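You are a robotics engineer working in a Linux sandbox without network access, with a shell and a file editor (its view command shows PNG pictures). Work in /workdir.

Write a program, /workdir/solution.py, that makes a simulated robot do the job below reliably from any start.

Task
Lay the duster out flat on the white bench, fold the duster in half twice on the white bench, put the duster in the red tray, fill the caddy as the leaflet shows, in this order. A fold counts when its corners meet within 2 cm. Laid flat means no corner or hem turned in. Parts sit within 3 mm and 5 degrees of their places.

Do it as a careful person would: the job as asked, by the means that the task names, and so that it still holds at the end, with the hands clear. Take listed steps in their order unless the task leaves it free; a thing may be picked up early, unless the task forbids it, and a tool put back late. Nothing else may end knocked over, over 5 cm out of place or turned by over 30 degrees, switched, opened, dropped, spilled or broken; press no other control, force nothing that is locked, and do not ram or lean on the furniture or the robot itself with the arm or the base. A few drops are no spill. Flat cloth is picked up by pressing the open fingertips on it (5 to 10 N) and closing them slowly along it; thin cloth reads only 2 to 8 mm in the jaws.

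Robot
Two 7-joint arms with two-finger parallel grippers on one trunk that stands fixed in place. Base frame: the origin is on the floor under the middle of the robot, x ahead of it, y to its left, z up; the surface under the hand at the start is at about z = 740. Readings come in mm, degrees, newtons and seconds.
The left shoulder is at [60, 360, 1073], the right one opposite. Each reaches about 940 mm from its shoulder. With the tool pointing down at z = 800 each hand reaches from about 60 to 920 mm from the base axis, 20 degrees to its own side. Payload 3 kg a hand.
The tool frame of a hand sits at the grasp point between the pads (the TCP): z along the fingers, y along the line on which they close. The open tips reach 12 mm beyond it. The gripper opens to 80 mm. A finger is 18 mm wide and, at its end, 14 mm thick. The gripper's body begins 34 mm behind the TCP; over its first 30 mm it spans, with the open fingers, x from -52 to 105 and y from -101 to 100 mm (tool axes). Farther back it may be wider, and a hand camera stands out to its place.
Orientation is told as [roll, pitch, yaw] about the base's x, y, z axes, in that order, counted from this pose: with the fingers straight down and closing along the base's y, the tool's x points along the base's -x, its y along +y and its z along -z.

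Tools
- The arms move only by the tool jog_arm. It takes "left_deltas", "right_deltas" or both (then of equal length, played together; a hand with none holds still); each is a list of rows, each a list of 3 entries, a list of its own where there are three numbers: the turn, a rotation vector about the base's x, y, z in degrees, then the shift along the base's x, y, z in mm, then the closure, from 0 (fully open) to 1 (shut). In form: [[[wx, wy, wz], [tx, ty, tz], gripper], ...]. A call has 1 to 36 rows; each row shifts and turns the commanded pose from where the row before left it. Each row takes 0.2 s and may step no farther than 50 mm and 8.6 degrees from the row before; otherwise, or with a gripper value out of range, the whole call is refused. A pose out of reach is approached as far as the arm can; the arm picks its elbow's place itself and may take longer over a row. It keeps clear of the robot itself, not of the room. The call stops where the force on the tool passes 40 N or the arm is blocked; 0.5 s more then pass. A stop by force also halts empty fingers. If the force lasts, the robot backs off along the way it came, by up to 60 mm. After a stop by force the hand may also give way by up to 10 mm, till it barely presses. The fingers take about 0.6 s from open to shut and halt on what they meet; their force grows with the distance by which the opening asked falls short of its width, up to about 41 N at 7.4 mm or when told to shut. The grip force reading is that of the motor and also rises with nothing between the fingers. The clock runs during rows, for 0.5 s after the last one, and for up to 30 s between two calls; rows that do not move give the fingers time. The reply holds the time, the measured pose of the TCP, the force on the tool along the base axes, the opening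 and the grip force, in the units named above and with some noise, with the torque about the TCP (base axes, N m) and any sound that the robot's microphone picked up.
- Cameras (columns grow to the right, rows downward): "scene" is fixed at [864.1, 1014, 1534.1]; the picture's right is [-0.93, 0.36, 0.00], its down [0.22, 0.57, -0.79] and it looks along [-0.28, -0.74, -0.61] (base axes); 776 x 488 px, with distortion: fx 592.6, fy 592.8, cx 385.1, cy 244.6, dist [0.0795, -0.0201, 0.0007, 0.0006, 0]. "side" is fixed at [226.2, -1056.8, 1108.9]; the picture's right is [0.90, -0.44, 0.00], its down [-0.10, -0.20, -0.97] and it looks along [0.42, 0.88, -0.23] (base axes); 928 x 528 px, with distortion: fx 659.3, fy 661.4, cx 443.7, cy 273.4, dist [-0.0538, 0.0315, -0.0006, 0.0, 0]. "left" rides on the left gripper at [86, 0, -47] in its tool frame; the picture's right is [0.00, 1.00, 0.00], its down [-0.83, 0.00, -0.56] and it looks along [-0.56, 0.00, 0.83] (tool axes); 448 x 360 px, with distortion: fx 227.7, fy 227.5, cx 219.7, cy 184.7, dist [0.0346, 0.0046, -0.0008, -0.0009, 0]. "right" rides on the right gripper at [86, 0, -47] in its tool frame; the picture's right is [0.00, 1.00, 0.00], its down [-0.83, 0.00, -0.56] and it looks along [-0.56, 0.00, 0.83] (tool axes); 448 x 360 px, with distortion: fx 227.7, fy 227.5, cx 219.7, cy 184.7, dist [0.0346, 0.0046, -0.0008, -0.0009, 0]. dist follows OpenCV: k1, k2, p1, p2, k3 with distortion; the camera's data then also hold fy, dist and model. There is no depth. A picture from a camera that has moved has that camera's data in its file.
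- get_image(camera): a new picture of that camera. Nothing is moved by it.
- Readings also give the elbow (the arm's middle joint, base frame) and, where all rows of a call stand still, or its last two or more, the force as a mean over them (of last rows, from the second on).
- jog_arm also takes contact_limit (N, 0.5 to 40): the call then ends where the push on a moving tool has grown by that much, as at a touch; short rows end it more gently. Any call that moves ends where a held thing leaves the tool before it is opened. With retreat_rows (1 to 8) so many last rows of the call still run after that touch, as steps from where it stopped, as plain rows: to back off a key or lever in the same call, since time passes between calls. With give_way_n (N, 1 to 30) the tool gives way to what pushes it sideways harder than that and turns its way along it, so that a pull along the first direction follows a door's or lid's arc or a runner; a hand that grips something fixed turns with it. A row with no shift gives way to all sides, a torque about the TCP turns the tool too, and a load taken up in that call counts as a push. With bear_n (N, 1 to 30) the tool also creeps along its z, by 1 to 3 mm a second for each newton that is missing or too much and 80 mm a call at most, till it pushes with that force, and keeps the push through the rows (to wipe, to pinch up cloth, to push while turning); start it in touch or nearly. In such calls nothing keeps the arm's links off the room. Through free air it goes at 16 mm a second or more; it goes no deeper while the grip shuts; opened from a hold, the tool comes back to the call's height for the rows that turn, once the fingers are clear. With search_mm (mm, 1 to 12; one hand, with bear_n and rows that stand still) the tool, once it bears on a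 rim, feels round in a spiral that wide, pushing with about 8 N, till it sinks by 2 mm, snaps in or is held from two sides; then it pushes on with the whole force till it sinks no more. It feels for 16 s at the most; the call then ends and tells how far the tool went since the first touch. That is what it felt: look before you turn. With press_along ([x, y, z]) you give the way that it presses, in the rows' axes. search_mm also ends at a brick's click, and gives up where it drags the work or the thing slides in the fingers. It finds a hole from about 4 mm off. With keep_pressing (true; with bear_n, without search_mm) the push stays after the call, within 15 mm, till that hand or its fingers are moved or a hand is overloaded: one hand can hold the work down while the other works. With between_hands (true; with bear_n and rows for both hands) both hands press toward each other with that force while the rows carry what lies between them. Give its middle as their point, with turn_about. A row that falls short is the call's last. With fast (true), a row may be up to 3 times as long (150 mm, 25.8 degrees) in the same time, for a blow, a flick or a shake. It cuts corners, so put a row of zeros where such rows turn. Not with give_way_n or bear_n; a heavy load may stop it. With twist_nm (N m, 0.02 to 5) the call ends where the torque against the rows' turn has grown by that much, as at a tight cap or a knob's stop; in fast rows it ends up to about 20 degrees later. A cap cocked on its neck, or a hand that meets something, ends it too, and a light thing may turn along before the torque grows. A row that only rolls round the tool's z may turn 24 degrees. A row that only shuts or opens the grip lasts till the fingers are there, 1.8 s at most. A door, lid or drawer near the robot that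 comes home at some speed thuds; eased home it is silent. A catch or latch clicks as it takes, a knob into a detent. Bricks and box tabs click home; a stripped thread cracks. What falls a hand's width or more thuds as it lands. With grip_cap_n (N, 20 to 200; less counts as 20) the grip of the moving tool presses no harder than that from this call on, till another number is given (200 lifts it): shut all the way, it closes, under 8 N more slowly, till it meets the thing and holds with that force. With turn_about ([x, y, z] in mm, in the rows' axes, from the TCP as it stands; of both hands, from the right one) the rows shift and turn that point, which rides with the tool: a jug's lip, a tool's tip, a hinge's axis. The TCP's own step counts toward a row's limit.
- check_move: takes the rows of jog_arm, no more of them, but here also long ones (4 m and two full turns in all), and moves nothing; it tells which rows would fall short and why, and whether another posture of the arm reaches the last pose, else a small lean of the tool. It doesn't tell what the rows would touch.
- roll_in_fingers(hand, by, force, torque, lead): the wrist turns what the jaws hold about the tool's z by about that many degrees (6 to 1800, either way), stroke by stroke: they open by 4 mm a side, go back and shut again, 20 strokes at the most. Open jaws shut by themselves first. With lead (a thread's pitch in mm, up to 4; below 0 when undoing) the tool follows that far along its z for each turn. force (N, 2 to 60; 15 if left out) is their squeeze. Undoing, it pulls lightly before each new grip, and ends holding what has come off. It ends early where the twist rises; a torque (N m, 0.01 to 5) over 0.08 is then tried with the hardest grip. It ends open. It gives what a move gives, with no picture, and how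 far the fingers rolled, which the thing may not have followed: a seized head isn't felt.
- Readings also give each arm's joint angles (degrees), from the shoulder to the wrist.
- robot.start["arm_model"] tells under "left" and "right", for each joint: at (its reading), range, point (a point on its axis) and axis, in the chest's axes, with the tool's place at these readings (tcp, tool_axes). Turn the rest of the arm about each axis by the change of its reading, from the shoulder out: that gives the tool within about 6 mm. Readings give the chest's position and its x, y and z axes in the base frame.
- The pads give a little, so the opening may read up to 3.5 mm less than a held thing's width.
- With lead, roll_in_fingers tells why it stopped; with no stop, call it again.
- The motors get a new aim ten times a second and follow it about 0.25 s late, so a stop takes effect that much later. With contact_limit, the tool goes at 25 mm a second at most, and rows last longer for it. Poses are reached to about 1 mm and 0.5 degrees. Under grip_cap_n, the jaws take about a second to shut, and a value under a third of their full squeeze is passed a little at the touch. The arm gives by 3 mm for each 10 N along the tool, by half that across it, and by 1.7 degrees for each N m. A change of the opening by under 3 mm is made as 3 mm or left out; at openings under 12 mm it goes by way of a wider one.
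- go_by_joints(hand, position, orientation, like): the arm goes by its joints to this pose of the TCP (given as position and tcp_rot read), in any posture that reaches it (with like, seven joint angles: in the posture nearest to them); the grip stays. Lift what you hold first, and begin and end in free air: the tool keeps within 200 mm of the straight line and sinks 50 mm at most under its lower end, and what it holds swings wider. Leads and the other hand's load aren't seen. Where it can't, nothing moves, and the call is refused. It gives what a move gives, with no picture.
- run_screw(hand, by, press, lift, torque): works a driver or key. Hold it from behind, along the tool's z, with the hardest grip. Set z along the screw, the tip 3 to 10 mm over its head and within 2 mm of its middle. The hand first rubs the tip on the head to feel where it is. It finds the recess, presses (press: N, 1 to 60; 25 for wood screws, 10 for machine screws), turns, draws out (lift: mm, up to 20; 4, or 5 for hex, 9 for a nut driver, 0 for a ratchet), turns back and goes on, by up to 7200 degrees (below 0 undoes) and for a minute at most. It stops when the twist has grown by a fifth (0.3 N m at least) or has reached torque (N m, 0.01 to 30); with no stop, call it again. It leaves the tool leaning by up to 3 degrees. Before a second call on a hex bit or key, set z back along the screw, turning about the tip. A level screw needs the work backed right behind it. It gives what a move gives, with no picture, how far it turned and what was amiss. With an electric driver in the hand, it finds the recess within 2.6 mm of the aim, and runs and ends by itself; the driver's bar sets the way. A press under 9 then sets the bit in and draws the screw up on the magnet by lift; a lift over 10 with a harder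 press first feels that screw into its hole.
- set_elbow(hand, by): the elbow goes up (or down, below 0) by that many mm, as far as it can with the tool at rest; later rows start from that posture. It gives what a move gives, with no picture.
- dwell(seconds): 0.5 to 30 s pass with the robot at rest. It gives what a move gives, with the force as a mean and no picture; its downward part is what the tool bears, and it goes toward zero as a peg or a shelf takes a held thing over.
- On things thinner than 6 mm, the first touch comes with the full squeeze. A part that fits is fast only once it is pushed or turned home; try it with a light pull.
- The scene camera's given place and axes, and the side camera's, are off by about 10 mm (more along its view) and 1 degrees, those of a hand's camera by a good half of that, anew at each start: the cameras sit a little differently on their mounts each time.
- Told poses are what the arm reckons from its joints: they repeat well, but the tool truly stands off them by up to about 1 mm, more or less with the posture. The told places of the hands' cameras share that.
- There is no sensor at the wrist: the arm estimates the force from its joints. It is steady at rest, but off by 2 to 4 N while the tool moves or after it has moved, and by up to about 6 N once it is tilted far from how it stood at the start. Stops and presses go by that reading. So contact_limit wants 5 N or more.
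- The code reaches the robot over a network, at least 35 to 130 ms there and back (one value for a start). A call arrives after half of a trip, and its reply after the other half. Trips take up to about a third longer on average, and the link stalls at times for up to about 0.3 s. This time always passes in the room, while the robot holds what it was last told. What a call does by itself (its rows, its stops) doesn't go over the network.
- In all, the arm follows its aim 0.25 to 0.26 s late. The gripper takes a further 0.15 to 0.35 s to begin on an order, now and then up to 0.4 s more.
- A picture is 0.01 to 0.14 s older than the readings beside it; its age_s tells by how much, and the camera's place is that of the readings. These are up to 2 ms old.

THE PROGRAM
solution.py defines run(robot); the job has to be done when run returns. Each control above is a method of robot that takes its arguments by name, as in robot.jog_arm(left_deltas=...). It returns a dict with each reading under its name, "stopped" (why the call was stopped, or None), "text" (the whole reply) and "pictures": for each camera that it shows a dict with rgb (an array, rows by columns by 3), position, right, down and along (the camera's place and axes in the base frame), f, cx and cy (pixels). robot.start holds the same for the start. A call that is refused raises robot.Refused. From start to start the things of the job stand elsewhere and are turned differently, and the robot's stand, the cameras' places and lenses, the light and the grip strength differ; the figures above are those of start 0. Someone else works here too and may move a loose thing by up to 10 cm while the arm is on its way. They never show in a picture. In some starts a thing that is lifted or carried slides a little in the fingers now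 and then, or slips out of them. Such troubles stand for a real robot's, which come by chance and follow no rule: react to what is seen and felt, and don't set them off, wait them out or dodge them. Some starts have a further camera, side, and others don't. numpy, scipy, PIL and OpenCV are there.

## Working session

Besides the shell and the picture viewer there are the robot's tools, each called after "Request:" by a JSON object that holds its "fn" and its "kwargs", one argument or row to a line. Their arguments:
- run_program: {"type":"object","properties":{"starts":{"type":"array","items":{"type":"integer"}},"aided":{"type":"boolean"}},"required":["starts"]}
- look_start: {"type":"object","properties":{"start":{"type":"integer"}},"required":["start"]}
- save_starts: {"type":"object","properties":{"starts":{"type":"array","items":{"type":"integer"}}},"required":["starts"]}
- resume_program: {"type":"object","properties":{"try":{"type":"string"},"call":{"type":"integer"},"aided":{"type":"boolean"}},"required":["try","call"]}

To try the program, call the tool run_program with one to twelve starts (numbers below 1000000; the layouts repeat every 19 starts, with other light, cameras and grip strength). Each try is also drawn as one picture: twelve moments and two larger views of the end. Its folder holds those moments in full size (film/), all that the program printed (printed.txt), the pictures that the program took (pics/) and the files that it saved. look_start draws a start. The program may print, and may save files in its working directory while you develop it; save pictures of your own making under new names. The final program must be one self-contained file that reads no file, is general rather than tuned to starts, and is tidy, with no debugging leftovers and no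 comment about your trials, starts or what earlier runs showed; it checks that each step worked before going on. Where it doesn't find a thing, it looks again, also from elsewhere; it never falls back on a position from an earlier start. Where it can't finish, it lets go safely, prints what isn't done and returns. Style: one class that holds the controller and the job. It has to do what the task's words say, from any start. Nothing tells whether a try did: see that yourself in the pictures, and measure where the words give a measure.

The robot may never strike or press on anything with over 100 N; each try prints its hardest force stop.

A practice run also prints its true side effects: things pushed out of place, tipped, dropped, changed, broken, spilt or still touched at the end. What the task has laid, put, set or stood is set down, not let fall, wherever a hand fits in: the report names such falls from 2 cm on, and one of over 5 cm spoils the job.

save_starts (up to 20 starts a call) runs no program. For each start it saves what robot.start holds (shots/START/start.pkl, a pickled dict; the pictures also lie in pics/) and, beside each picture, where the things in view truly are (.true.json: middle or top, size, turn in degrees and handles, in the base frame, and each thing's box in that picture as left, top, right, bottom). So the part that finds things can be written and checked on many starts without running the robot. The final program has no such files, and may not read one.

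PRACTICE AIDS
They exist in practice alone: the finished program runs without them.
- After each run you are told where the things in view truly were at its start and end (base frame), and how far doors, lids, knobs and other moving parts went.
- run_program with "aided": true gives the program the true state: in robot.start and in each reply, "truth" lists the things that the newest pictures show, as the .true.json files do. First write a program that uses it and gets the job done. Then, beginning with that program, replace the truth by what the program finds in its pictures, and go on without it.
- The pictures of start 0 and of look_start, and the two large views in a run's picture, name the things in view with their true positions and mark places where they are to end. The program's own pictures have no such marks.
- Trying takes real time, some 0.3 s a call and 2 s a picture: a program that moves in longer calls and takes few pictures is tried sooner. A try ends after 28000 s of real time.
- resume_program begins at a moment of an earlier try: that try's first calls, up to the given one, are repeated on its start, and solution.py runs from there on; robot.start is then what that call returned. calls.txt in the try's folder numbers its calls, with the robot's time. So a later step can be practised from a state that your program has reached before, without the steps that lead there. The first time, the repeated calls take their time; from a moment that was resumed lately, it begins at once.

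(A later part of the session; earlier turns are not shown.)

```bash
cd /workdir; cat src/c_see.py src/d_survey.py
```

```text
    # ---------------------------------------------------------------- cameras

    def picture(self, camera):
        shot = self.robot.get_image(camera=camera)['pictures'][camera]
        view = {'camera': camera, 'rgb': np.asarray(shot['rgb']), 'place': np.array(shot['position'], float),
                'axes': np.column_stack([shot['right'], shot['down'], shot['along']]),
                'focal': np.array([shot['f'], shot.get('fy', shot['f'])]), 'centre': np.array([shot['cx'], shot['cy']]),
                'dist': np.array(shot.get('dist', np.zeros(5)), float)}
        return self.toned(view)

    def toned(self, view):
        """Adds each pixel's tone against the bench, whose shading is fitted as a smooth field."""
        soft = cv2.GaussianBlur(view['rgb'].astype(np.float32), (0, 0), 0.7) + 4
        rows, columns = np.indices(soft.shape[:2])
        x, y = columns / soft.shape[1] - 0.5, rows / soft.shape[0] - 0.5
        terms = np.stack([np.ones_like(x), x, y, x * x, x * y, y * y], -1)
        u, v = columns[:CLEAR_ROWS:6, ::6].ravel(), rows[:CLEAR_ROWS:6, ::6].ravel()
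        ground, light, basis = self.on_level(view, np.column_stack([u, v]), BENCH), np.log(soft[v, u]), terms[v, u]
        grey = np.ptp(light, axis=1) < 0.3
        likely = grey & (ground[:, 0] > 250) & (ground[:, 0] < 950) & (np.abs(ground[:, 1]) < 620)
        likely = likely if likely.sum() > 50 else np.ones_like(grey)
        keep = likely & (light.mean(1) > np.percentile(light[likely].mean(1), 75) - 0.25)
        for _ in range(3):
            field = np.linalg.solve(basis[keep].T @ basis[keep] + np.diag([1e-6] + [0.3] * 5), basis[keep].T @ light[keep])
            keep = likely & (np.abs(light - basis @ field).max(1) < 0.15)
        red, green, blue = np.moveaxis(soft / np.exp(terms @ field), -1, 0)
        total = red + green + blue
        tones = np.stack([np.log(total / 3), (red - green) / total, ((red + green) / 2 - blue) / total], -1)
        return dict(view, soft=soft, tones=tones.astype(np.float32))

    def lens(self, view, mount=None):
        """The camera's place and axes, corrected by what is known of its mount."""
        mount = self.mount[view['camera']] if mount is None else mount
        return view['place'] + view['axes'] @ mount[:3], view['axes'] @ spin(mount[3:])

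    def project(self, view, points, mount=None):
        place, axes = self.lens(view, mount)
        local = (np.asarray(points, float) - place) @ axes
        depth = np.maximum(local[..., 2], 1e-3)
        x, y = np.clip(local[..., 0] / depth, -3, 3), np.clip(local[..., 1] / depth, -3, 3)
        k1, k2, p1, p2, k3 = view['dist']
        r2 = np.minimum(x * x + y * y, 2.5)
        radial = 1 + r2 * (k1 + r2 * (k2 + r2 * k3))
        return np.stack([x * radial + 2 * p1 * x * y + p2 * (r2 + 2 * x * x),
                         y * radial + p1 * (r2 + 2 * y * y) + 2 * p2 * x * y], -1) * view['focal'] + view['centre']

    def on_level(self, view, pixels, z):
        """Where the lines of sight through these pixels meet the level z."""
        (fx, fy), (cx, cy) = view['focal'], view['centre']
        flat = cv2.undistortPoints(np.asarray(pixels, float).reshape(-1, 1, 2), np.array([[fx, 0, cx], [0, fy, cy], [0, 0, 1]]), view['dist'])
        place, axes = self.lens(view)
        lines = np.column_stack([flat[:, 0], np.ones(len(flat))]) @ axes.T
        return place + lines * ((z - place[2]) / np.minimum(lines[:, 2], -1e-3))[:, None]

    def tones_at(self, view, points):
        """The tones seen at these points, and which of them lie in the picture clear of the fingers."""
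        u, v = np.moveaxis(np.rint(self.project(view, points)).astype(int), -1, 0)
        seen = (u >= 0) & (u < view['rgb'].shape[1]) & (v >= 0) & (v < CLEAR_ROWS)
        return view['tones'][v * seen, u * seen], seen

    @staticmethod
    def aim(target, out, distance, slant=0.0):
        """The hand pose whose camera sees `target` clear of the fingers, from `slant` degrees toward `out`."""
        turn = facing(out, slant - 24)
        toward = spin(slant * np.cross(UP, unit(at(out, 0)))) @ UP
        return target + toward * distance - turn @ CAMERA, turn

    # ---------------------------------------------------------------- finding things

    def likeness(self, views, marks, poses):
        """How well the marks match the pictures at each of these poses, from 0 to 1."""
        cos, sin = np.cos(np.radians(poses[:, 2:])), np.sin(np.radians(poses[:, 2:]))
        points, normals = (np.stack([cos * m[:, 0] - sin * m[:, 1], sin * m[:, 0] + cos * m[:, 1], 0 * cos + m[:, 2]], -1) for m in (marks, marks[:, 3:]))
        points += np.column_stack([poses[:, :2], np.full(len(poses), BENCH)])[:, None]
        colour = np.hypot(marks[:, 7], marks[:, 8])
        spread = np.column_stack([0.07 + 0.28 * np.abs(marks[:, 6]) + colour, 0.016 + 0.27 * np.abs(marks[:, 7:9])])
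        weight = np.maximum(marks[:, 9], 0) * (1 + 30 * colour)
        total, cover = 0.0, 0.15 * len(views)
        for view in views:
            tones, seen = self.tones_at(view, points)
            match = np.exp(-0.5 * (((tones - marks[:, 6:9]) / spread) ** 2).sum(-1)) * seen
            front = (normals * unit(self.lens(view)[0] - points)).sum(-1)
            own = weight * np.maximum(front - 0.15, 0)
            ring = (marks[:, 9] < 0) & (front < 0.15)
            share = (own * seen).sum(1) / (own.sum(1) + 1e-9)
            total = total + (own * match).sum(1) / (own.sum(1) + 1e-9) - 0.8 * share * (ring * match).sum(1) / (ring.sum(1) + 1e-9)
            cover = cover + share
        return total / cover

    def search(self, views, thing, low, high, step, taken=None):
        """The best pose of a thing in a region, away from the points `taken`, with its likeness."""
        cells = np.stack(np.meshgrid(np.arange(low[0], high[0], step), np.arange(low[1], high[1], step), [thing['yaws'][len(thing['yaws']) // 2]]), -1).reshape(-1, 3)
        if taken is not None:
            cells = cells[cKDTree(taken[:, :2]).query(cells[:, :2], distance_upper_bound=20)[0] > 16]
        if not len(cells):
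            return np.r_[low[:2], 0], 0.0
        cells = cells[np.argsort(-self.likeness(views, thing['key'], cells))[:250]]
        poses = np.array([(x, y, yaw) for x, y, _ in cells for yaw in thing['yaws']], float)
        turning = len(thing['yaws']) > 1
        moves = np.array([(x, y, yaw) for x in (-step, 0, step) for y in (-step, 0, step) for yaw in ((-12, 0, 12) if turning else (0,))])
        for scale in (0.5, 0.3, 0.15):
            poses = (poses[np.argsort(-self.likeness(views, thing['marks'], poses))[:6], None] + moves * scale).reshape(-1, 3)
        scores = self.likeness(views, thing['marks'], poses)
        return poses[np.argmax(scores)], scores.max()

    def edges(self, view, thing, pose, reach):
        """Points on the thing's rim as seen, their outward directions, and the brightness steps found next to them."""
        hull = thing['hull']
        pixels = self.project(view, posed(hull, pose))
        ring = cv2.convexHull(pixels.astype(np.float32), returnPoints=False)[:, 0]
        points, normals = [], []
        for a, b in zip(ring, np.roll(ring, -1)):
            step = pixels[b] - pixels[a]
            count = int(np.clip(np.linalg.norm(step) / 3, 1, 60))
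            trim = 0.06 if count > 4 else 0.0
            points += [hull[a] + (hull[b] - hull[a]) * (trim + (1 - 2 * trim) * (k + 0.5) / count) for k in range(count)]
            normals += [unit([step[1], -step[0]])] * count
        points, normals = np.array(points), np.array(normals)
        spots = self.project(view, posed(points, pose))
        offsets = np.arange(-reach - 1, reach + 1.1, 0.5)
        probes = (spots[:, None] + normals[:, None] * offsets[:, None]).astype(np.float32)
        colours = cv2.remap(view['soft'], probes[..., 0], probes[..., 1], cv2.INTER_LINEAR)
        slope = (colours[:, 4:] - colours[:, :-4]).sum(2)
        marks = thing['marks'][thing['marks'][:, 9] > 0]
        if marks[0, 6] > 0:
            slope *= np.where(points[:, 2] > thing['height'] - 1, -1, 1)[:, None] if thing['upright'] else 1
        peak = np.clip(np.argmax(slope * np.exp(-(offsets[2:-2] / reach) ** 2 / 2), 1), 1, slope.shape[1] - 2)
        before, top, after = (slope[np.arange(len(peak)), peak + k] for k in (-1, 0, 1))
        shift = offsets[2 + peak] + 0.25 * np.clip((after - before) / np.maximum(2 * top - before - after, 1e-3), -2, 2)
        keep = (top > 22) & (spots > 3).all(1) & (spots[:, 0] < view['rgb'].shape[1] - 4) & (spots[:, 1] < CLEAR_ROWS + 8)
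        return points[keep], normals[keep], (spots + normals * shift[:, None])[keep]

    def settle(self, views, thing, pose, reaches=(5, 3, 2), hand=None):
        """Fits the thing's rim to the pictures, and a hand's camera mount with it; also tells each view's agreement."""
        values = np.r_[pose, 0.0, self.mount[hand] if hand else []]
        for reach in reaches:
            found = [self.edges(view, thing, values[:3], reach) for view in views]

            def misfits(x):
                return [((self.project(view, posed(points, x), x[4:] if hand else None) - steps) * normals).sum(1) + x[3]
                        for view, (points, normals, steps) in zip(views, found)]

            def misfit(x):
                return np.concatenate(misfits(x) + [(x[:3] - pose) * 0.01, x[3:4] * 2, x[4:] * np.array([0.04] * 3 + [0.5] * 3)[:len(x) - 4]])

            values = least_squares(misfit, values, loss='cauchy', f_scale=reach / 5).x
            if hand:
                self.mount[hand] = values[4:]
        return values[:3], np.array([np.mean(np.abs(m) < 0.8) if len(m) > 8 else np.nan for m in misfits(values)])

    def label_side(self, views, pose):
        """The caddy's pose, turned so that its dark pockets lie where they should."""
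        rims = np.array([at(POCKETS[name], RIM) + ray(a) * PARTS[name]['girth'] * 0.42
                         for name in PARTS if PARTS[name]['round'] for a in range(0, 360, 20)])

        def lightness(candidate):
            return np.mean(np.concatenate([tones[seen, 0] for tones, seen in (self.tones_at(v, posed(rims, candidate)) for v in views)]))

        return min((pose, pose + [0, 0, 180]), key=lightness)

    def bench_edge(self, views, start, way):
        """How far the bench's top reaches from `start` along `way`."""
        runs = np.arange(0.0, 500.0, 4.0)
        points = at(start, BENCH) + runs[:, None, None] * way + np.linspace(-110, 110, 12)[:, None] * np.cross(UP, way)
        dark, count = 0, 0
        for view in views:
            tones, seen = self.tones_at(view, points)
            dark = dark + (seen & (tones[..., 0] < -0.4) & (np.abs(tones[..., 2]) < 0.06) & (tones[..., 1] < 0.06)).sum(1)
            count = count + seen.sum(1)
        ends = np.flatnonzero((dark > 0.55 * count) | (count == 0))
        return runs[ends[0] if len(ends) else -1] - 10


    # ---------------------------------------------------------------- the survey

    def look(self, **aims):
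        """Takes each named hand to its (target, side, distance, slant) and returns the hands' pictures in turn."""
        self.move({h: [self.risen(h, 980), self.aim(at(spot, BENCH), ray(out), distance, slant) + (0.0,)]
                   for h, (spot, out, distance, slant) in aims.items()}, rest=1)
        return [self.picture(h) for h in aims]

    def hunt(self, hand, thing, views):
        """The rough pose of the tray or the caddy, from these pictures or from further ones."""
        side = 1 if hand == 'left' else -1
        for x, y in ((520, 300), (620, 100), (620, 480), (450, 480), (450, 50), (None, None)):
            pose, score = self.search(views[-1:], thing, (300, -650), (960, 650), 16)
            self.note('hunt', hand, pose.round(), round(score, 2))
            if score > 0.4:
                return pose
            if x is not None:
                views += self.look(**{hand: ((x, y * side), 180, 520, 10)})
        raise GiveUp('the %s was not found' % ('caddy' if thing is CADDY else 'red tray'))

    def part_stations(self):
        x = self.near_edge + 150
        return [((x, 140), 130, 400, 15), ((x, 440), 200, 400, 15), ((x + 70, 280), 180, 500, 0)]

    def caddy_stations(self, caddy):
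        return [(caddy, 260, 340, 10), (caddy - 80 * AHEAD, 90, 390, 20), (caddy, 10, 370, 0)]

    def fit_caddy(self, views, pose):
        """Fits the caddy and, with it, the mount of the left camera."""
        pose, agreement = self.settle(views, CADDY, pose, (12, 6, 3, 2), 'left')
        self.things['caddy'] = CADDY, self.label_side(views, pose)
        self.note('caddy', pose.round(1), agreement.round(2), self.mount['left'].round(1))

    def survey(self):
        """Finds everything on the bench and works out how the hands' cameras truly sit."""
        self.move({h: self.risen(h, 1100) for h in HANDS})
        left, right = ([view] for view in self.look(left=((520, 280), 180, 500, 0), right=((540, -330), 180, 500, 0)))
        caddy, tray = self.hunt('left', CADDY, left), self.hunt('right', TRAY, right)
        self.near_edge = tray[0] - self.bench_edge(right, tray, -AHEAD)
        over_tray = [(tray - 170 * ACROSS, 180, 420, 0), (tray + 210 * ACROSS, 180, 440, 0), (tray, 180, 300, 0),
                     (tray + 40 * ACROSS, 330, 400, 5), (tray, 270, 330, 10)]
        for over_left, over_right in zip(self.part_stations()[:2] + self.caddy_stations(caddy), over_tray):
            views = self.look(left=over_left, right=over_right)
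            left, right = left + views[:1], right + views[1:]
        self.fit_caddy(left, caddy)
        tray, agreement = self.settle(right, TRAY, tray, (12, 6, 3, 2), 'right')
        self.things['tray'] = TRAY, tray
        self.near_edge = tray[0] - self.bench_edge(right, tray, -AHEAD)
        self.right_edge = tray[1] - self.bench_edge(right, tray, -ACROSS)
        self.note('tray', tray.round(1), agreement.round(2), self.mount['right'].round(1), 'edges', round(self.near_edge), round(self.right_edge))
        pose, score = self.search(left, LEAFLET, (self.near_edge + 300, -150), (self.near_edge + BENCH_DEPTH, 600), 8)
        if score > 0.3:
            self.things['leaflet'] = LEAFLET, pose
        heap = self.duster_outline(right[2])
        heap = self.see_duster(np.array([self.near_edge + 250, 0, 0])) if heap is None else heap
        self.find_parts(left, list(PARTS), heap)
        return heap

    def blanked(self, view, heap):
        """The picture with the heaped duster painted over, since its colour is near the brush's."""
        bulk = np.vstack([heap[::8] + BENCH * UP, heap[::8] * 0.8 + heap.mean(0) * 0.2 + (BENCH + 55) * UP])
        cover = cv2.convexHull(self.project(view, bulk).astype(np.int32))
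        return dict(view, tones=cv2.fillConvexPoly(view['tones'].copy(), cover, (0, 0, 0)))

    def find_parts(self, views, names, heap=None):
        """Finds these parts where they stand, the clearest first; a faint one is looked at from close by."""
        low, high = (self.near_edge + 5, self.right_edge + 380), (self.near_edge + 520, self.right_edge + 1175)
        for name in names:
            self.things.pop(name, None)

        def best(name, pictures):
            if name == 'brush' and heap is not None:
                pictures = [self.blanked(view, heap) for view in pictures]
            return self.search(pictures, UPRIGHT[name], low, high, 6, self.skins())

        found = {name: best(name, views) for name in names}
        for name in sorted(names, key=lambda n: -found[n][1]):
            pose, score = found[name]
            if np.linalg.norm(self.skins()[:, :2] - pose[:2], axis=1).min() < 14:
                pose, score = best(name, views)
            seen = views
            for station in [None] + self.part_stations()[:2]:
                if score > 0.3:
                    break
                spot = pose if station is None else station[0]
                seen = [self.look(left=(spot, out, 330, 22))[0] for out in (170, 270)]
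                pose, score = best(name, seen)
            self.note('part', name, pose.round(), round(found[name][1], 2), round(score, 2))
            if score > 0.2:
                self.things[name] = UPRIGHT[name], self.settle(seen, UPRIGHT[name], pose)[0]

    # ---------------------------------------------------------------- the tray

    def see_tray(self):
        tray = self.things['tray'][1]
        spot = at((min(tray[0], 700), tray[1]), 0)
        views = self.look(right=(spot, 180, 380, 0) if tray[0] < 700 else (spot + 100 * AHEAD, 180, 400, 20))
        pose, score = self.search(views, TRAY, tray - 130, tray + 130, 16)
        pose = self.settle(views, TRAY, pose if score > 0.25 else tray, (8, 4, 2))[0]
        self.things['tray'] = TRAY, np.array([pose[0], pose[1], wrap(pose[2], 90)])
        self.note('see_tray', self.things['tray'][1].round(1), round(score, 2))
        return self.things['tray'][1]

    def slide_tray(self, goal):
        """Takes the tray by its rim and slides it to `goal`, in stages if no one hold reaches."""
        for _ in range(6):
            tray = self.see_tray()
            if gap(tray, goal) < 16:
                return
            holds = []
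            for side in range(0, 360, 90):
                outward = ray(tray[2] + side)
                place = at(tray, BENCH + 21) + outward * 121
                turn = facing(self.out_for('right', place, outward))
                for share in np.arange(1, 0.2, -0.1):
                    travel = at(goal[:2] - tray[:2], 0) * share
                    if all(300 < gap(p, SHOULDER['right']) < 778 for p in (place, place + travel)):
                        holds.append((share + 0.2 * abs(unit(travel) @ outward), place, turn, travel))
                        break
            for _, place, turn, travel in sorted(holds, key=lambda hold: -hold[0]):
                down = [(at(place, 900), turn, 0.72), (at(place, BENCH + 46),)]
                along = [(place + travel + UP,)]
                if not self.reachable({'right': down + along}):
                    continue
                if self.move({'right': down}) and self.move({'right': (place,)}, 6, contact_limit=8):
                    self.jaws({'right': 0})
                    if 1.5 < self.width('right') < 9:
                        self.tray_home = tray if self.tray_home is None else self.tray_home
                        self.move({'right': along}, 30)
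                        self.things['tray'] = TRAY, tray + at(self.place('right') - place, 0)
                    self.jaws({'right': 20})
                self.shift({'right': 60 * UP})
                break
        raise GiveUp('the tray could not be slid to its place')
```

```bash
cd /workdir; cat src/g_caddy.py; cat top.py views.py
```

```text
    # ---------------------------------------------------------------- filling the caddy

    def pocket(self, name):
        caddy = self.things['caddy'][1]
        return np.r_[posed(at(POCKETS[name], 0), caddy)[:2], caddy[2]]

    def see_parts(self, names):
        """Looks over the caddy and the loose parts afresh."""
        views = [self.look(left=station)[0] for station in self.part_stations()]
        caddy = self.hunt('left', CADDY, views)
        views += [self.look(left=station)[0] for station in self.caddy_stations(caddy)]
        self.fit_caddy(views, caddy)
        for name in set(PARTS) - set(names):
            self.things[name] = SEATED[name], self.pocket(name)
        self.find_parts(views, names)

    def room(self, place, turn, opening, points):
        """The worth of a pose of the left hand: its clearance, less a little for a wound wrist."""
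        if not self.in_range('left', place, turn):
            return -10.0
        return min(self.clearance(place, turn, opening, points, 3), 14) - max(0, self.wound('left', place, turn) - 80) / 12

    def grips(self, name):
        """Ways to take a part and set it in its pocket, the roomiest first: the hand's side at each, and its lean."""
        part, pose = self.things[name]
        points, height, pocket = self.skins(name), BENCH + part['height'] - 11, self.pocket(name)
        takes = range(0, 360, 15) if part['round'] else pose[2] + np.array([90, 270])
        puts = range(0, 360, 15) if part['round'] else pocket[2] + np.array([90, 270])
        found = []
        for lean in (0, 10, -10, 20, -20, 28, -28):
            taking = {a: self.room(at(pose, height), facing(ray(a), lean), part['neck'] + 22, points) for a in takes}
            putting = {a: self.room(at(pocket, height + FLOOR), facing(ray(a), lean), part['neck'] + 9, points) for a in puts}
            found += [(min(taking[a], putting[b]) + (taking[a] + putting[b]) / 8 - abs(lean) / 10 - abs(wrap(a - b)) / 120, a, b, lean)
                      for a in takes for b in puts if min(taking[a], putting[b]) > 1]
        return sorted(found, reverse=True)

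    def headroom(self, name, start, end):
        """How high a part's foot has to be to pass over what stands between two places."""
        points = self.skins(name, 'leaflet')
        path = np.linspace(start[:2], end[:2], 40)
        near = cKDTree(path).query(points[:, :2])[0] < PARTS[name]['girth'] / 2 + 22
        return points[near, 2].max(initial=BENCH) + 18

    def take(self, name, side, lean):
        """Looks at a part from just over it and grips it; returns the hand's place, or None."""
        part, pose = self.things[name]
        height, opening = BENCH + part['height'] - 11, part['neck'] + 22
        self.move({'left': [self.risen('left', 900), (at(pose, 910), facing(ray(side), lean), 0.0)]})
        self.move({'left': (at(pose, max(height + 62, 885)),)}, rest=1)
        views = [self.picture('left')]
        rough, score = self.search(views, part, pose - 12, pose + 12, 3)
        fine, agreement = self.settle(views, part, pose if gap(rough, pose) < 5 else rough, (8, 5, 3))
        self.note('take', name, side, lean, round(score, 2), (fine - pose).round(1), agreement.round(2), self.probe(name, fine))
        if score < 0.12:
            return None
        side += 0 if part['round'] else wrap(fine[2] - pose[2], 180)
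        self.things[name] = part, fine
        if not (self.move({'left': (at(fine, height + 30), facing(ray(side), lean), 1 - opening / 80)}, 20) and
                self.move({'left': (at(fine, height),)}, 6, contact_limit=8)):
            return None
        self.jaws({'left': 0})
        self.note('gripped', self.width('left'), self.now['left_wrist_force'])
        return self.place('left') if -6 < self.width('left') - part['neck'] < 6 else None

    def seat(self, name, side, lean):
        """Lowers the held part into its pocket, feeling for the opening if it meets the rim; tells whether it went in."""
        floor = BENCH + PARTS[name]['height'] - 11 + FLOOR
        depth = RIM - FLOOR
        if not self.move({'left': (at(self.pocket(name), floor + depth + 6), facing(ray(side), lean))}, 12, contact_limit=8, rest=2) and not self.holds('left'):
            return False
        bias = float(np.clip(self.now['left_wrist_force'][2], -5, 5))
        if not self.move({'left': (at(self.pocket(name), floor + depth - 10),)}, 2.5, contact_limit=5) and self.holds('left'):
            self.jog({'left': [[[0, 0, 0], [0, 0, 0], 1.0]] * 3}, bear_n=9 + bias, search_mm=5, press_along=[0, 0, -1])
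            self.note('searched', (self.place('left') - at(self.pocket(name), floor)).round(1), self.now['text'][:200])
        if self.holds('left') and self.place('left')[2] < floor + depth - 6:
            self.move({'left': (at(self.place('left'), floor - 4),)}, 3, contact_limit=6)
        self.note('seat', name, (self.place('left') - at(self.pocket(name), floor)).round(1), self.now['left_wrist_force'], self.width('left'))
        return self.holds('left') and self.place('left')[2] < floor + 13

    def release(self, name):
        self.jaws({'left': PARTS[name]['neck'] + 9})
        self.move({'left': [(self.place('left') + 25 * UP,), self.risen('left', 900)]}, 20)

    def next_part(self, loose):
        """The part to take next, with its grips: the first of the leaflet's present row that leaves the hand room."""
        choices = []
        for name in loose:
            grips = self.grips(name) if name in self.things else []
            if grips:
                choices.append((min(grips[0][0], 9) - 20 * (POCKETS[name][1] < 0) - 3 * self.misses[name], name, grips))
                if choices[-1][0] in (9, -11):
                    break
        return max(choices, key=lambda choice: choice[0], default=(0, None, []))[1:]

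    def put_in(self, name, grips):
        """Moves one part from the bench into its pocket; tells whether that worked."""
        pose, hold = self.things[name][1], PARTS[name]['height'] - 11
        for _, take, put, lean in grips[:60:5]:
            pocket = self.pocket(name)
            level = max(self.headroom(name, pose, pocket) + hold, BENCH + hold + RIM + 30)
            taking, putting = facing(ray(take), lean), facing(ray(put), lean)
            if self.reachable({'left': [(at(pose, 910), taking), (at(pose, BENCH + hold),), (at(pose, level),),
                                        (at(pocket, level), putting), (at(pocket, BENCH + hold),)]}):
                break
        else:
            return False
        origin = self.take(name, take, lean)
        if origin is None:
            self.jaws({'left': min(80, max(self.width('left'), PARTS[name]['neck'] + 22))})
            self.move({'left': self.risen('left', 900)}, 20)
            return False
        taking, level = self.turn('left'), max(level, 885)
        if self.move({'left': [(at(origin, level),), (at(pocket, level), putting)]}, 30, rest=1):
            caddy = self.things['caddy'][1]
            fine, agreement = self.settle([self.picture('left')], CADDY, caddy, (6, 3, 2))
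            self.note('caddy', put, (fine - caddy).round(1), agreement.round(2), self.probe('caddy', fine), self.probe('pocket', name, fine))
            if agreement[0] > 0.4:
                self.things['caddy'] = CADDY, fine
                if self.seat(name, put + fine[2] - caddy[2], lean):
                    self.release(name)
                    self.things[name] = SEATED[name], self.pocket(name)
                    return True
        if self.holds('left'):
            self.move({'left': [self.risen('left', level), (at(origin, level), taking), (origin + 16 * UP,)]}, 30)
            self.move({'left': (origin - 3 * UP,)}, 3, contact_limit=6)
        self.release(name)
        return False

    def fill_caddy(self):
        """Sets the parts in their pockets in the leaflet's order, looking everything over again after a mishap."""
        self.move({'right': [self.risen('right', 950), REST['right']]})
        loose, fresh = list(PARTS), False
        for _ in range(20):
            if not loose:
                return
            self.unwind('left')
            if not fresh:
                self.see_parts(loose)
            name, grips = self.next_part(loose)
            fresh = name is not None and self.put_in(name, grips)
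            self.note('PUT', name, fresh, grips[:1])
            if fresh:
                loose.remove(name)
            elif name:
                self.misses[name] += 1
        raise GiveUp('not in the caddy: ' + ', '.join(loose))
# top-down rectified views: python3 top.py cols px_per_mm run[:a-b] ...
import sys,numpy as np,cv2
from views import load,grid
exec(open('core.py').read())
J=Job.__new__(Job); J.mount={}
def rect(v,c=None,half=260,s=0.8,z=742):
    if c is None:
        c=np.array(v['truth']['duster']['centre'][:2])
    n=int(2*half*s); g=(np.arange(n)+.5)/s-half
    X=c[0]-g[:,None]+0*g[None]; Y=c[1]-g[None]+0*g[:,None]
    uv=J.project(v,np.stack([X,Y,X*0+z],-1)).astype(np.float32)
    im=cv2.remap(v['rgb'],uv[...,0],uv[...,1],cv2.INTER_CUBIC)
    return im,(lambda p:(int((c[1]-p[1]+half)*s),int((c[0]-p[0]+half)*s)))
if __name__=='__main__':
    ims=[];L=[]
    for d in sys.argv[3:]:
        d,_,sel=d.partition(':'); V=load('runs/'+d)
        if sel:
            if '-' in sel: a,b=map(int,sel.split('-')); V=[v for v in V if a<=v['n']<=b]
            else: V=[v for v in V if v['n'] in map(int,sel.split(','))]
        for v in V:
            if 'duster' not in v['truth']: continue
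            im,f=rect(v,s=float(sys.argv[2]),half=230)
            for k,p in enumerate(v['truth']['duster']['own_corners']): cv2.circle(im,f(p),2,(255,0,0) if p[2]<746 else (0,0,255),-1)
            ims.append(im); L.append('%s %d'%(d[9:],v['n']))
    grid(ims,int(sys.argv[1]),1.0,labels=L)
import pickle,glob,sys,numpy as np,cv2
def load(d):
    out=[]
    with open(d+'/views.pkl','rb') as f:
        while True:
            try: out.append(pickle.load(f))
            except EOFError: return out
def grid(ims,cols,scale,out='v/a.png',labels=None):
    T=[]
    for i,im in enumerate(ims):
        im=cv2.resize(np.ascontiguousarray(im),None,fx=scale,fy=scale,interpolation=cv2.INTER_AREA if scale<1 else cv2.INTER_CUBIC)
        if T: im=cv2.resize(im,T[0].shape[1::-1])
        if labels: cv2.putText(im,str(labels[i]),(2,12),0,0.42,(255,0,0),1)
        T.append(im)
    while len(T)%cols: T.append(T[0]*0)
    cv2.imwrite(out,np.vstack([np.hstack(T[i:i+cols]) for i in range(0,len(T),cols)])[:,:,::-1])
if __name__=='__main__':
    ims=[];L=[]
    for d in sys.argv[3:]:
        d,_,sel=d.partition(':'); V=load('runs/'+d)
        if sel and sel[0].isalpha(): V=[v for v in V if v['camera']==sel]
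        elif sel:
            a,b=map(int,sel.split('-')); V=[v for v in V if a<=v['n']<=b]
        ims+=[v['rgb'] for v in V]; L+=['%s %d'%(d[9:],v['n']) for v in V]
    grid(ims,int(sys.argv[1]),float(sys.argv[2]),labels=L)
```

```bash
cd /workdir; cut -c1-230 runs/015_start0/log.txt | grep -v -e joints -e press
```

```text
[  4   3.6|  11] hunt left [622. 280.   4.] 0.71
[  4   3.6|  11] hunt right [ 494. -279.   90.] 0.78
[ 19  21.8|  68] caddy [621.8 270.8   3.6] [0.87 0.99 0.62 1.   0.69 0.94] [ -8.6   2.7 -14.1   0.3   0.    0.2]
[ 19  21.8|  68] tray [ 496.9 -273.6   89.8] [0.93 0.88 0.89 0.96 0.92 0.93] [-3.2  1.8 -0.2 -0.3  0.1  0.4] edges 307 -540
[ 19  21.8|  71] part block [526. 420.  59.] 0.8 0.8
[ 19  21.8|  71] part pot [448. 217.   0.] 0.74 0.74
[ 19  21.8|  71] part bottle [447. 397.   0.] 0.61 0.61
[ 19  21.8|  71] part loupe [413. 466.   0.] 0.61 0.61
[ 19  21.8|  71] part brush [355. 512. 101.] 0.53 0.53
[ 19  21.8|  72] part tube [419. 327.   0.] 0.47 0.47
[ 19  21.8|  72] part can [482. 595.   0.] 0.42 0.42
[ 19  21.8|  72] SURVEY edges -1 0 {'caddy': [0.8, 0.8], 'tray': [-1.1, 1.4], 'block': [0.3, 1.4], 'pot': [0.3, 1.7], 'bottle': [0.7, 0.9], 'loupe': [-0.3, 1.5], 'brush': [1.3, 0.7], 'tube': [0.5, 1.2], 'can': [0.2, 1.6]}
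[ 19  21.8|  72] zone [ 520. -220.    0.] parking [ 852. -393.    0.]
[ 22  30.9|  86] see_tray [ 4.974e+02 -2.739e+02 -3.000e-01] 0.73
[ 31  46.9| 117] see_tray [ 9.318e+02 -3.929e+02 -2.000e-01] 0.58
[ 39  59.5| 137] see_tray [ 9.253e+02 -3.932e+02 -2.000e-01] 0.57
[ 47  72.2| 159] see_tray [ 8.497e+02 -3.930e+02 -3.000e-01] 0.57
[ 50  76.1| 165] TRUE [[452, 65, 750], [511, -35, 742], [512, -84, 755], [622, 50, 741]] top 815.0 open 0.28
[ 50  76.1| 165] spread 0.26 stale 0 draws 0
[ 51  76.1| 166] draw_out [ 544. -102.    0.]
[ 57  85.3| 190] pinched {'right': 3.2}
[ 64 102.5| 290] TRUE [[468, -268, 758], [585, -283, 741], [711, -437, 759], [617, -315, 742]] top 785.0 open 0.31
[ 64 102.5| 290] spread 0.30 stale 0 draws 1
[ 65 102.5| 290] draw_out [ 500. -228.    0.]
[ 71 111.3| 323] pinched {'right': 12.0}
[ 78 128.4| 409] TRUE [[632, -440, 741], [435, -223, 741], [460, -302, 741], [559, -297, 755]] top 793.0 open 0.28
[ 78 128.4| 409] spread 0.27 stale 0 draws 2
[ 79 128.4| 410] DO ends 344 [([659.0, -466.0], 28, 0), ([439.0, -223.0], 28, 0)] lean 10 sweep 8.0
[ 87 146.8| 481] SHORT {'left': ([458.0, -243.0, 768.0], [460.0, -245.0, 775.0]), 'right': ([640.0, -444.0, 770.0], [642.0, -446.0, 776.0])} []
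[ 87 146.8| 481] pinched {'left': 3.5, 'right': 4.0}
[ 89 152.3| 513] STOP stopped in row 6 (right hand): the force on the tool changed by as much as was asked; the  [ 461. -374. 1110.] [-0.5, 2.0, 0.7]
[ 89 152.3| 513] stretched 306
[ 95 168.2| 569] right unwound [-7.0, -30.0, -6.0, 147.0, -3.0, 63.0, -101.0]
[ 97 171.5| 578] TRUE [[536, -339, 741], [644, -41, 786], [603, -112, 745], [505, -308, 741]] top 791.0 open 0.3
[ 97 171.5| 578] spread 0.29 stale 1 draws 0
[ 98 171.5| 579] draw_out [ 623. -359.    0.]
[104 180.4| 604] SHORT {'right': ([620.0, -333.0, 770.0], [623.0, -335.0, 776.0])} []
[104 180.4| 604] pinched {'right': 3.8}
[111 198.4| 677] TRUE [[622, -447, 742], [406, -235, 745], [428, -247, 741], [562, -308, 743]] top 779.0 open 0.3
[111 198.4| 677] spread 0.28 stale 0 draws 1
[112 198.4| 677] draw_out [ 422. -242.    0.]
[118 208.4| 709] pinched {'right': 3.0}
[125 224.2| 764] TRUE [[527, -350, 741], [645, -425, 782], [499, -214, 796], [471, -154, 744]] top 796.0 open 0.32
[125 224.2| 764] spread 0.30 stale 0 draws 2
[126 224.2| 765] DO ends 389 [([650.0, -445.0], 28, 0), ([407.0, -160.0], 28, 0)] lean 10 sweep 8.0
[133 243.5| 821] STOP stopped in row 1 (right hand): the force on the tool passed its limit at 40 N (the reading [ 634. -423.  753.] [-1.4, -0.9, -0.2]
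[134 245.0| 827] pinched {'left': 2.8, 'right': 3.0}
[136 250.6| 852] STOP stopped in row 9 (right hand): the force on the tool changed by as much as was asked; the  [ 459. -418. 1109.] [-1.6, 4.5, -0.5]
[136 250.6| 852] stretched 396
[137 256.4| 879] SHORT {'left': ([622.0, -66.0, 767.0], [620.0, -66.0, 761.0]), 'right': ([621.0, -456.0, 764.0], [620.0, -456.0, 761.0])} []
[137 256.4| 879] set_down right
[139 263.2| 905] SHORT {'left': ([420.0, 232.0, 1074.0], [420.0, 230.0, 1080.0])} []
[146 280.7| 963] left unwound [30.0, -30.0, -9.0, 147.0, -5.0, 63.0, -66.0]
[148 285.1| 973] TRUE [[484, -323, 741], [612, -482, 752], [418, -242, 741], [361, -160, 751]] top 781.0 open 0.33
[148 285.1| 973] spread 0.32 stale 1 draws 0
[149 285.1| 974] draw_out [ 609. -460.    0.]
[155 294.4|1002] SHORT {'right': ([603.0, -436.0, 768.0], [604.0, -438.0, 774.0])} []
[155 294.4|1002] pinched {'right': 2.8}
[162 312.0|1075] TRUE [[507, -229, 751], [646, -426, 773], [563, -346, 741], [418, -196, 741]] top 784.0 open 0.34
[162 312.0|1075] spread 0.32 stale 0 draws 1
[163 312.0|1075] draw_out [ 424. -216.    0.]
[169 320.9|1102] pinched {'right': 2.5}
[176 339.5|1171] right unwound [-7.0, -30.0, -6.0, 147.0, -3.0, 63.0, -101.0]
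[178 342.9|1180] TRUE [[585, -279, 747], [409, -197, 741], [424, -219, 761], [625, -446, 761]] top 784.0 open 0.36
[178 342.9|1180] spread 0.36 stale 0 draws 2
[179 342.9|1180] DO ends 376 [([635.0, -457.0], 28, 0), ([380.0, -199.0], 28, 0)] lean 10 sweep 8.0
[184 354.4|1209] END TimeUp()
```

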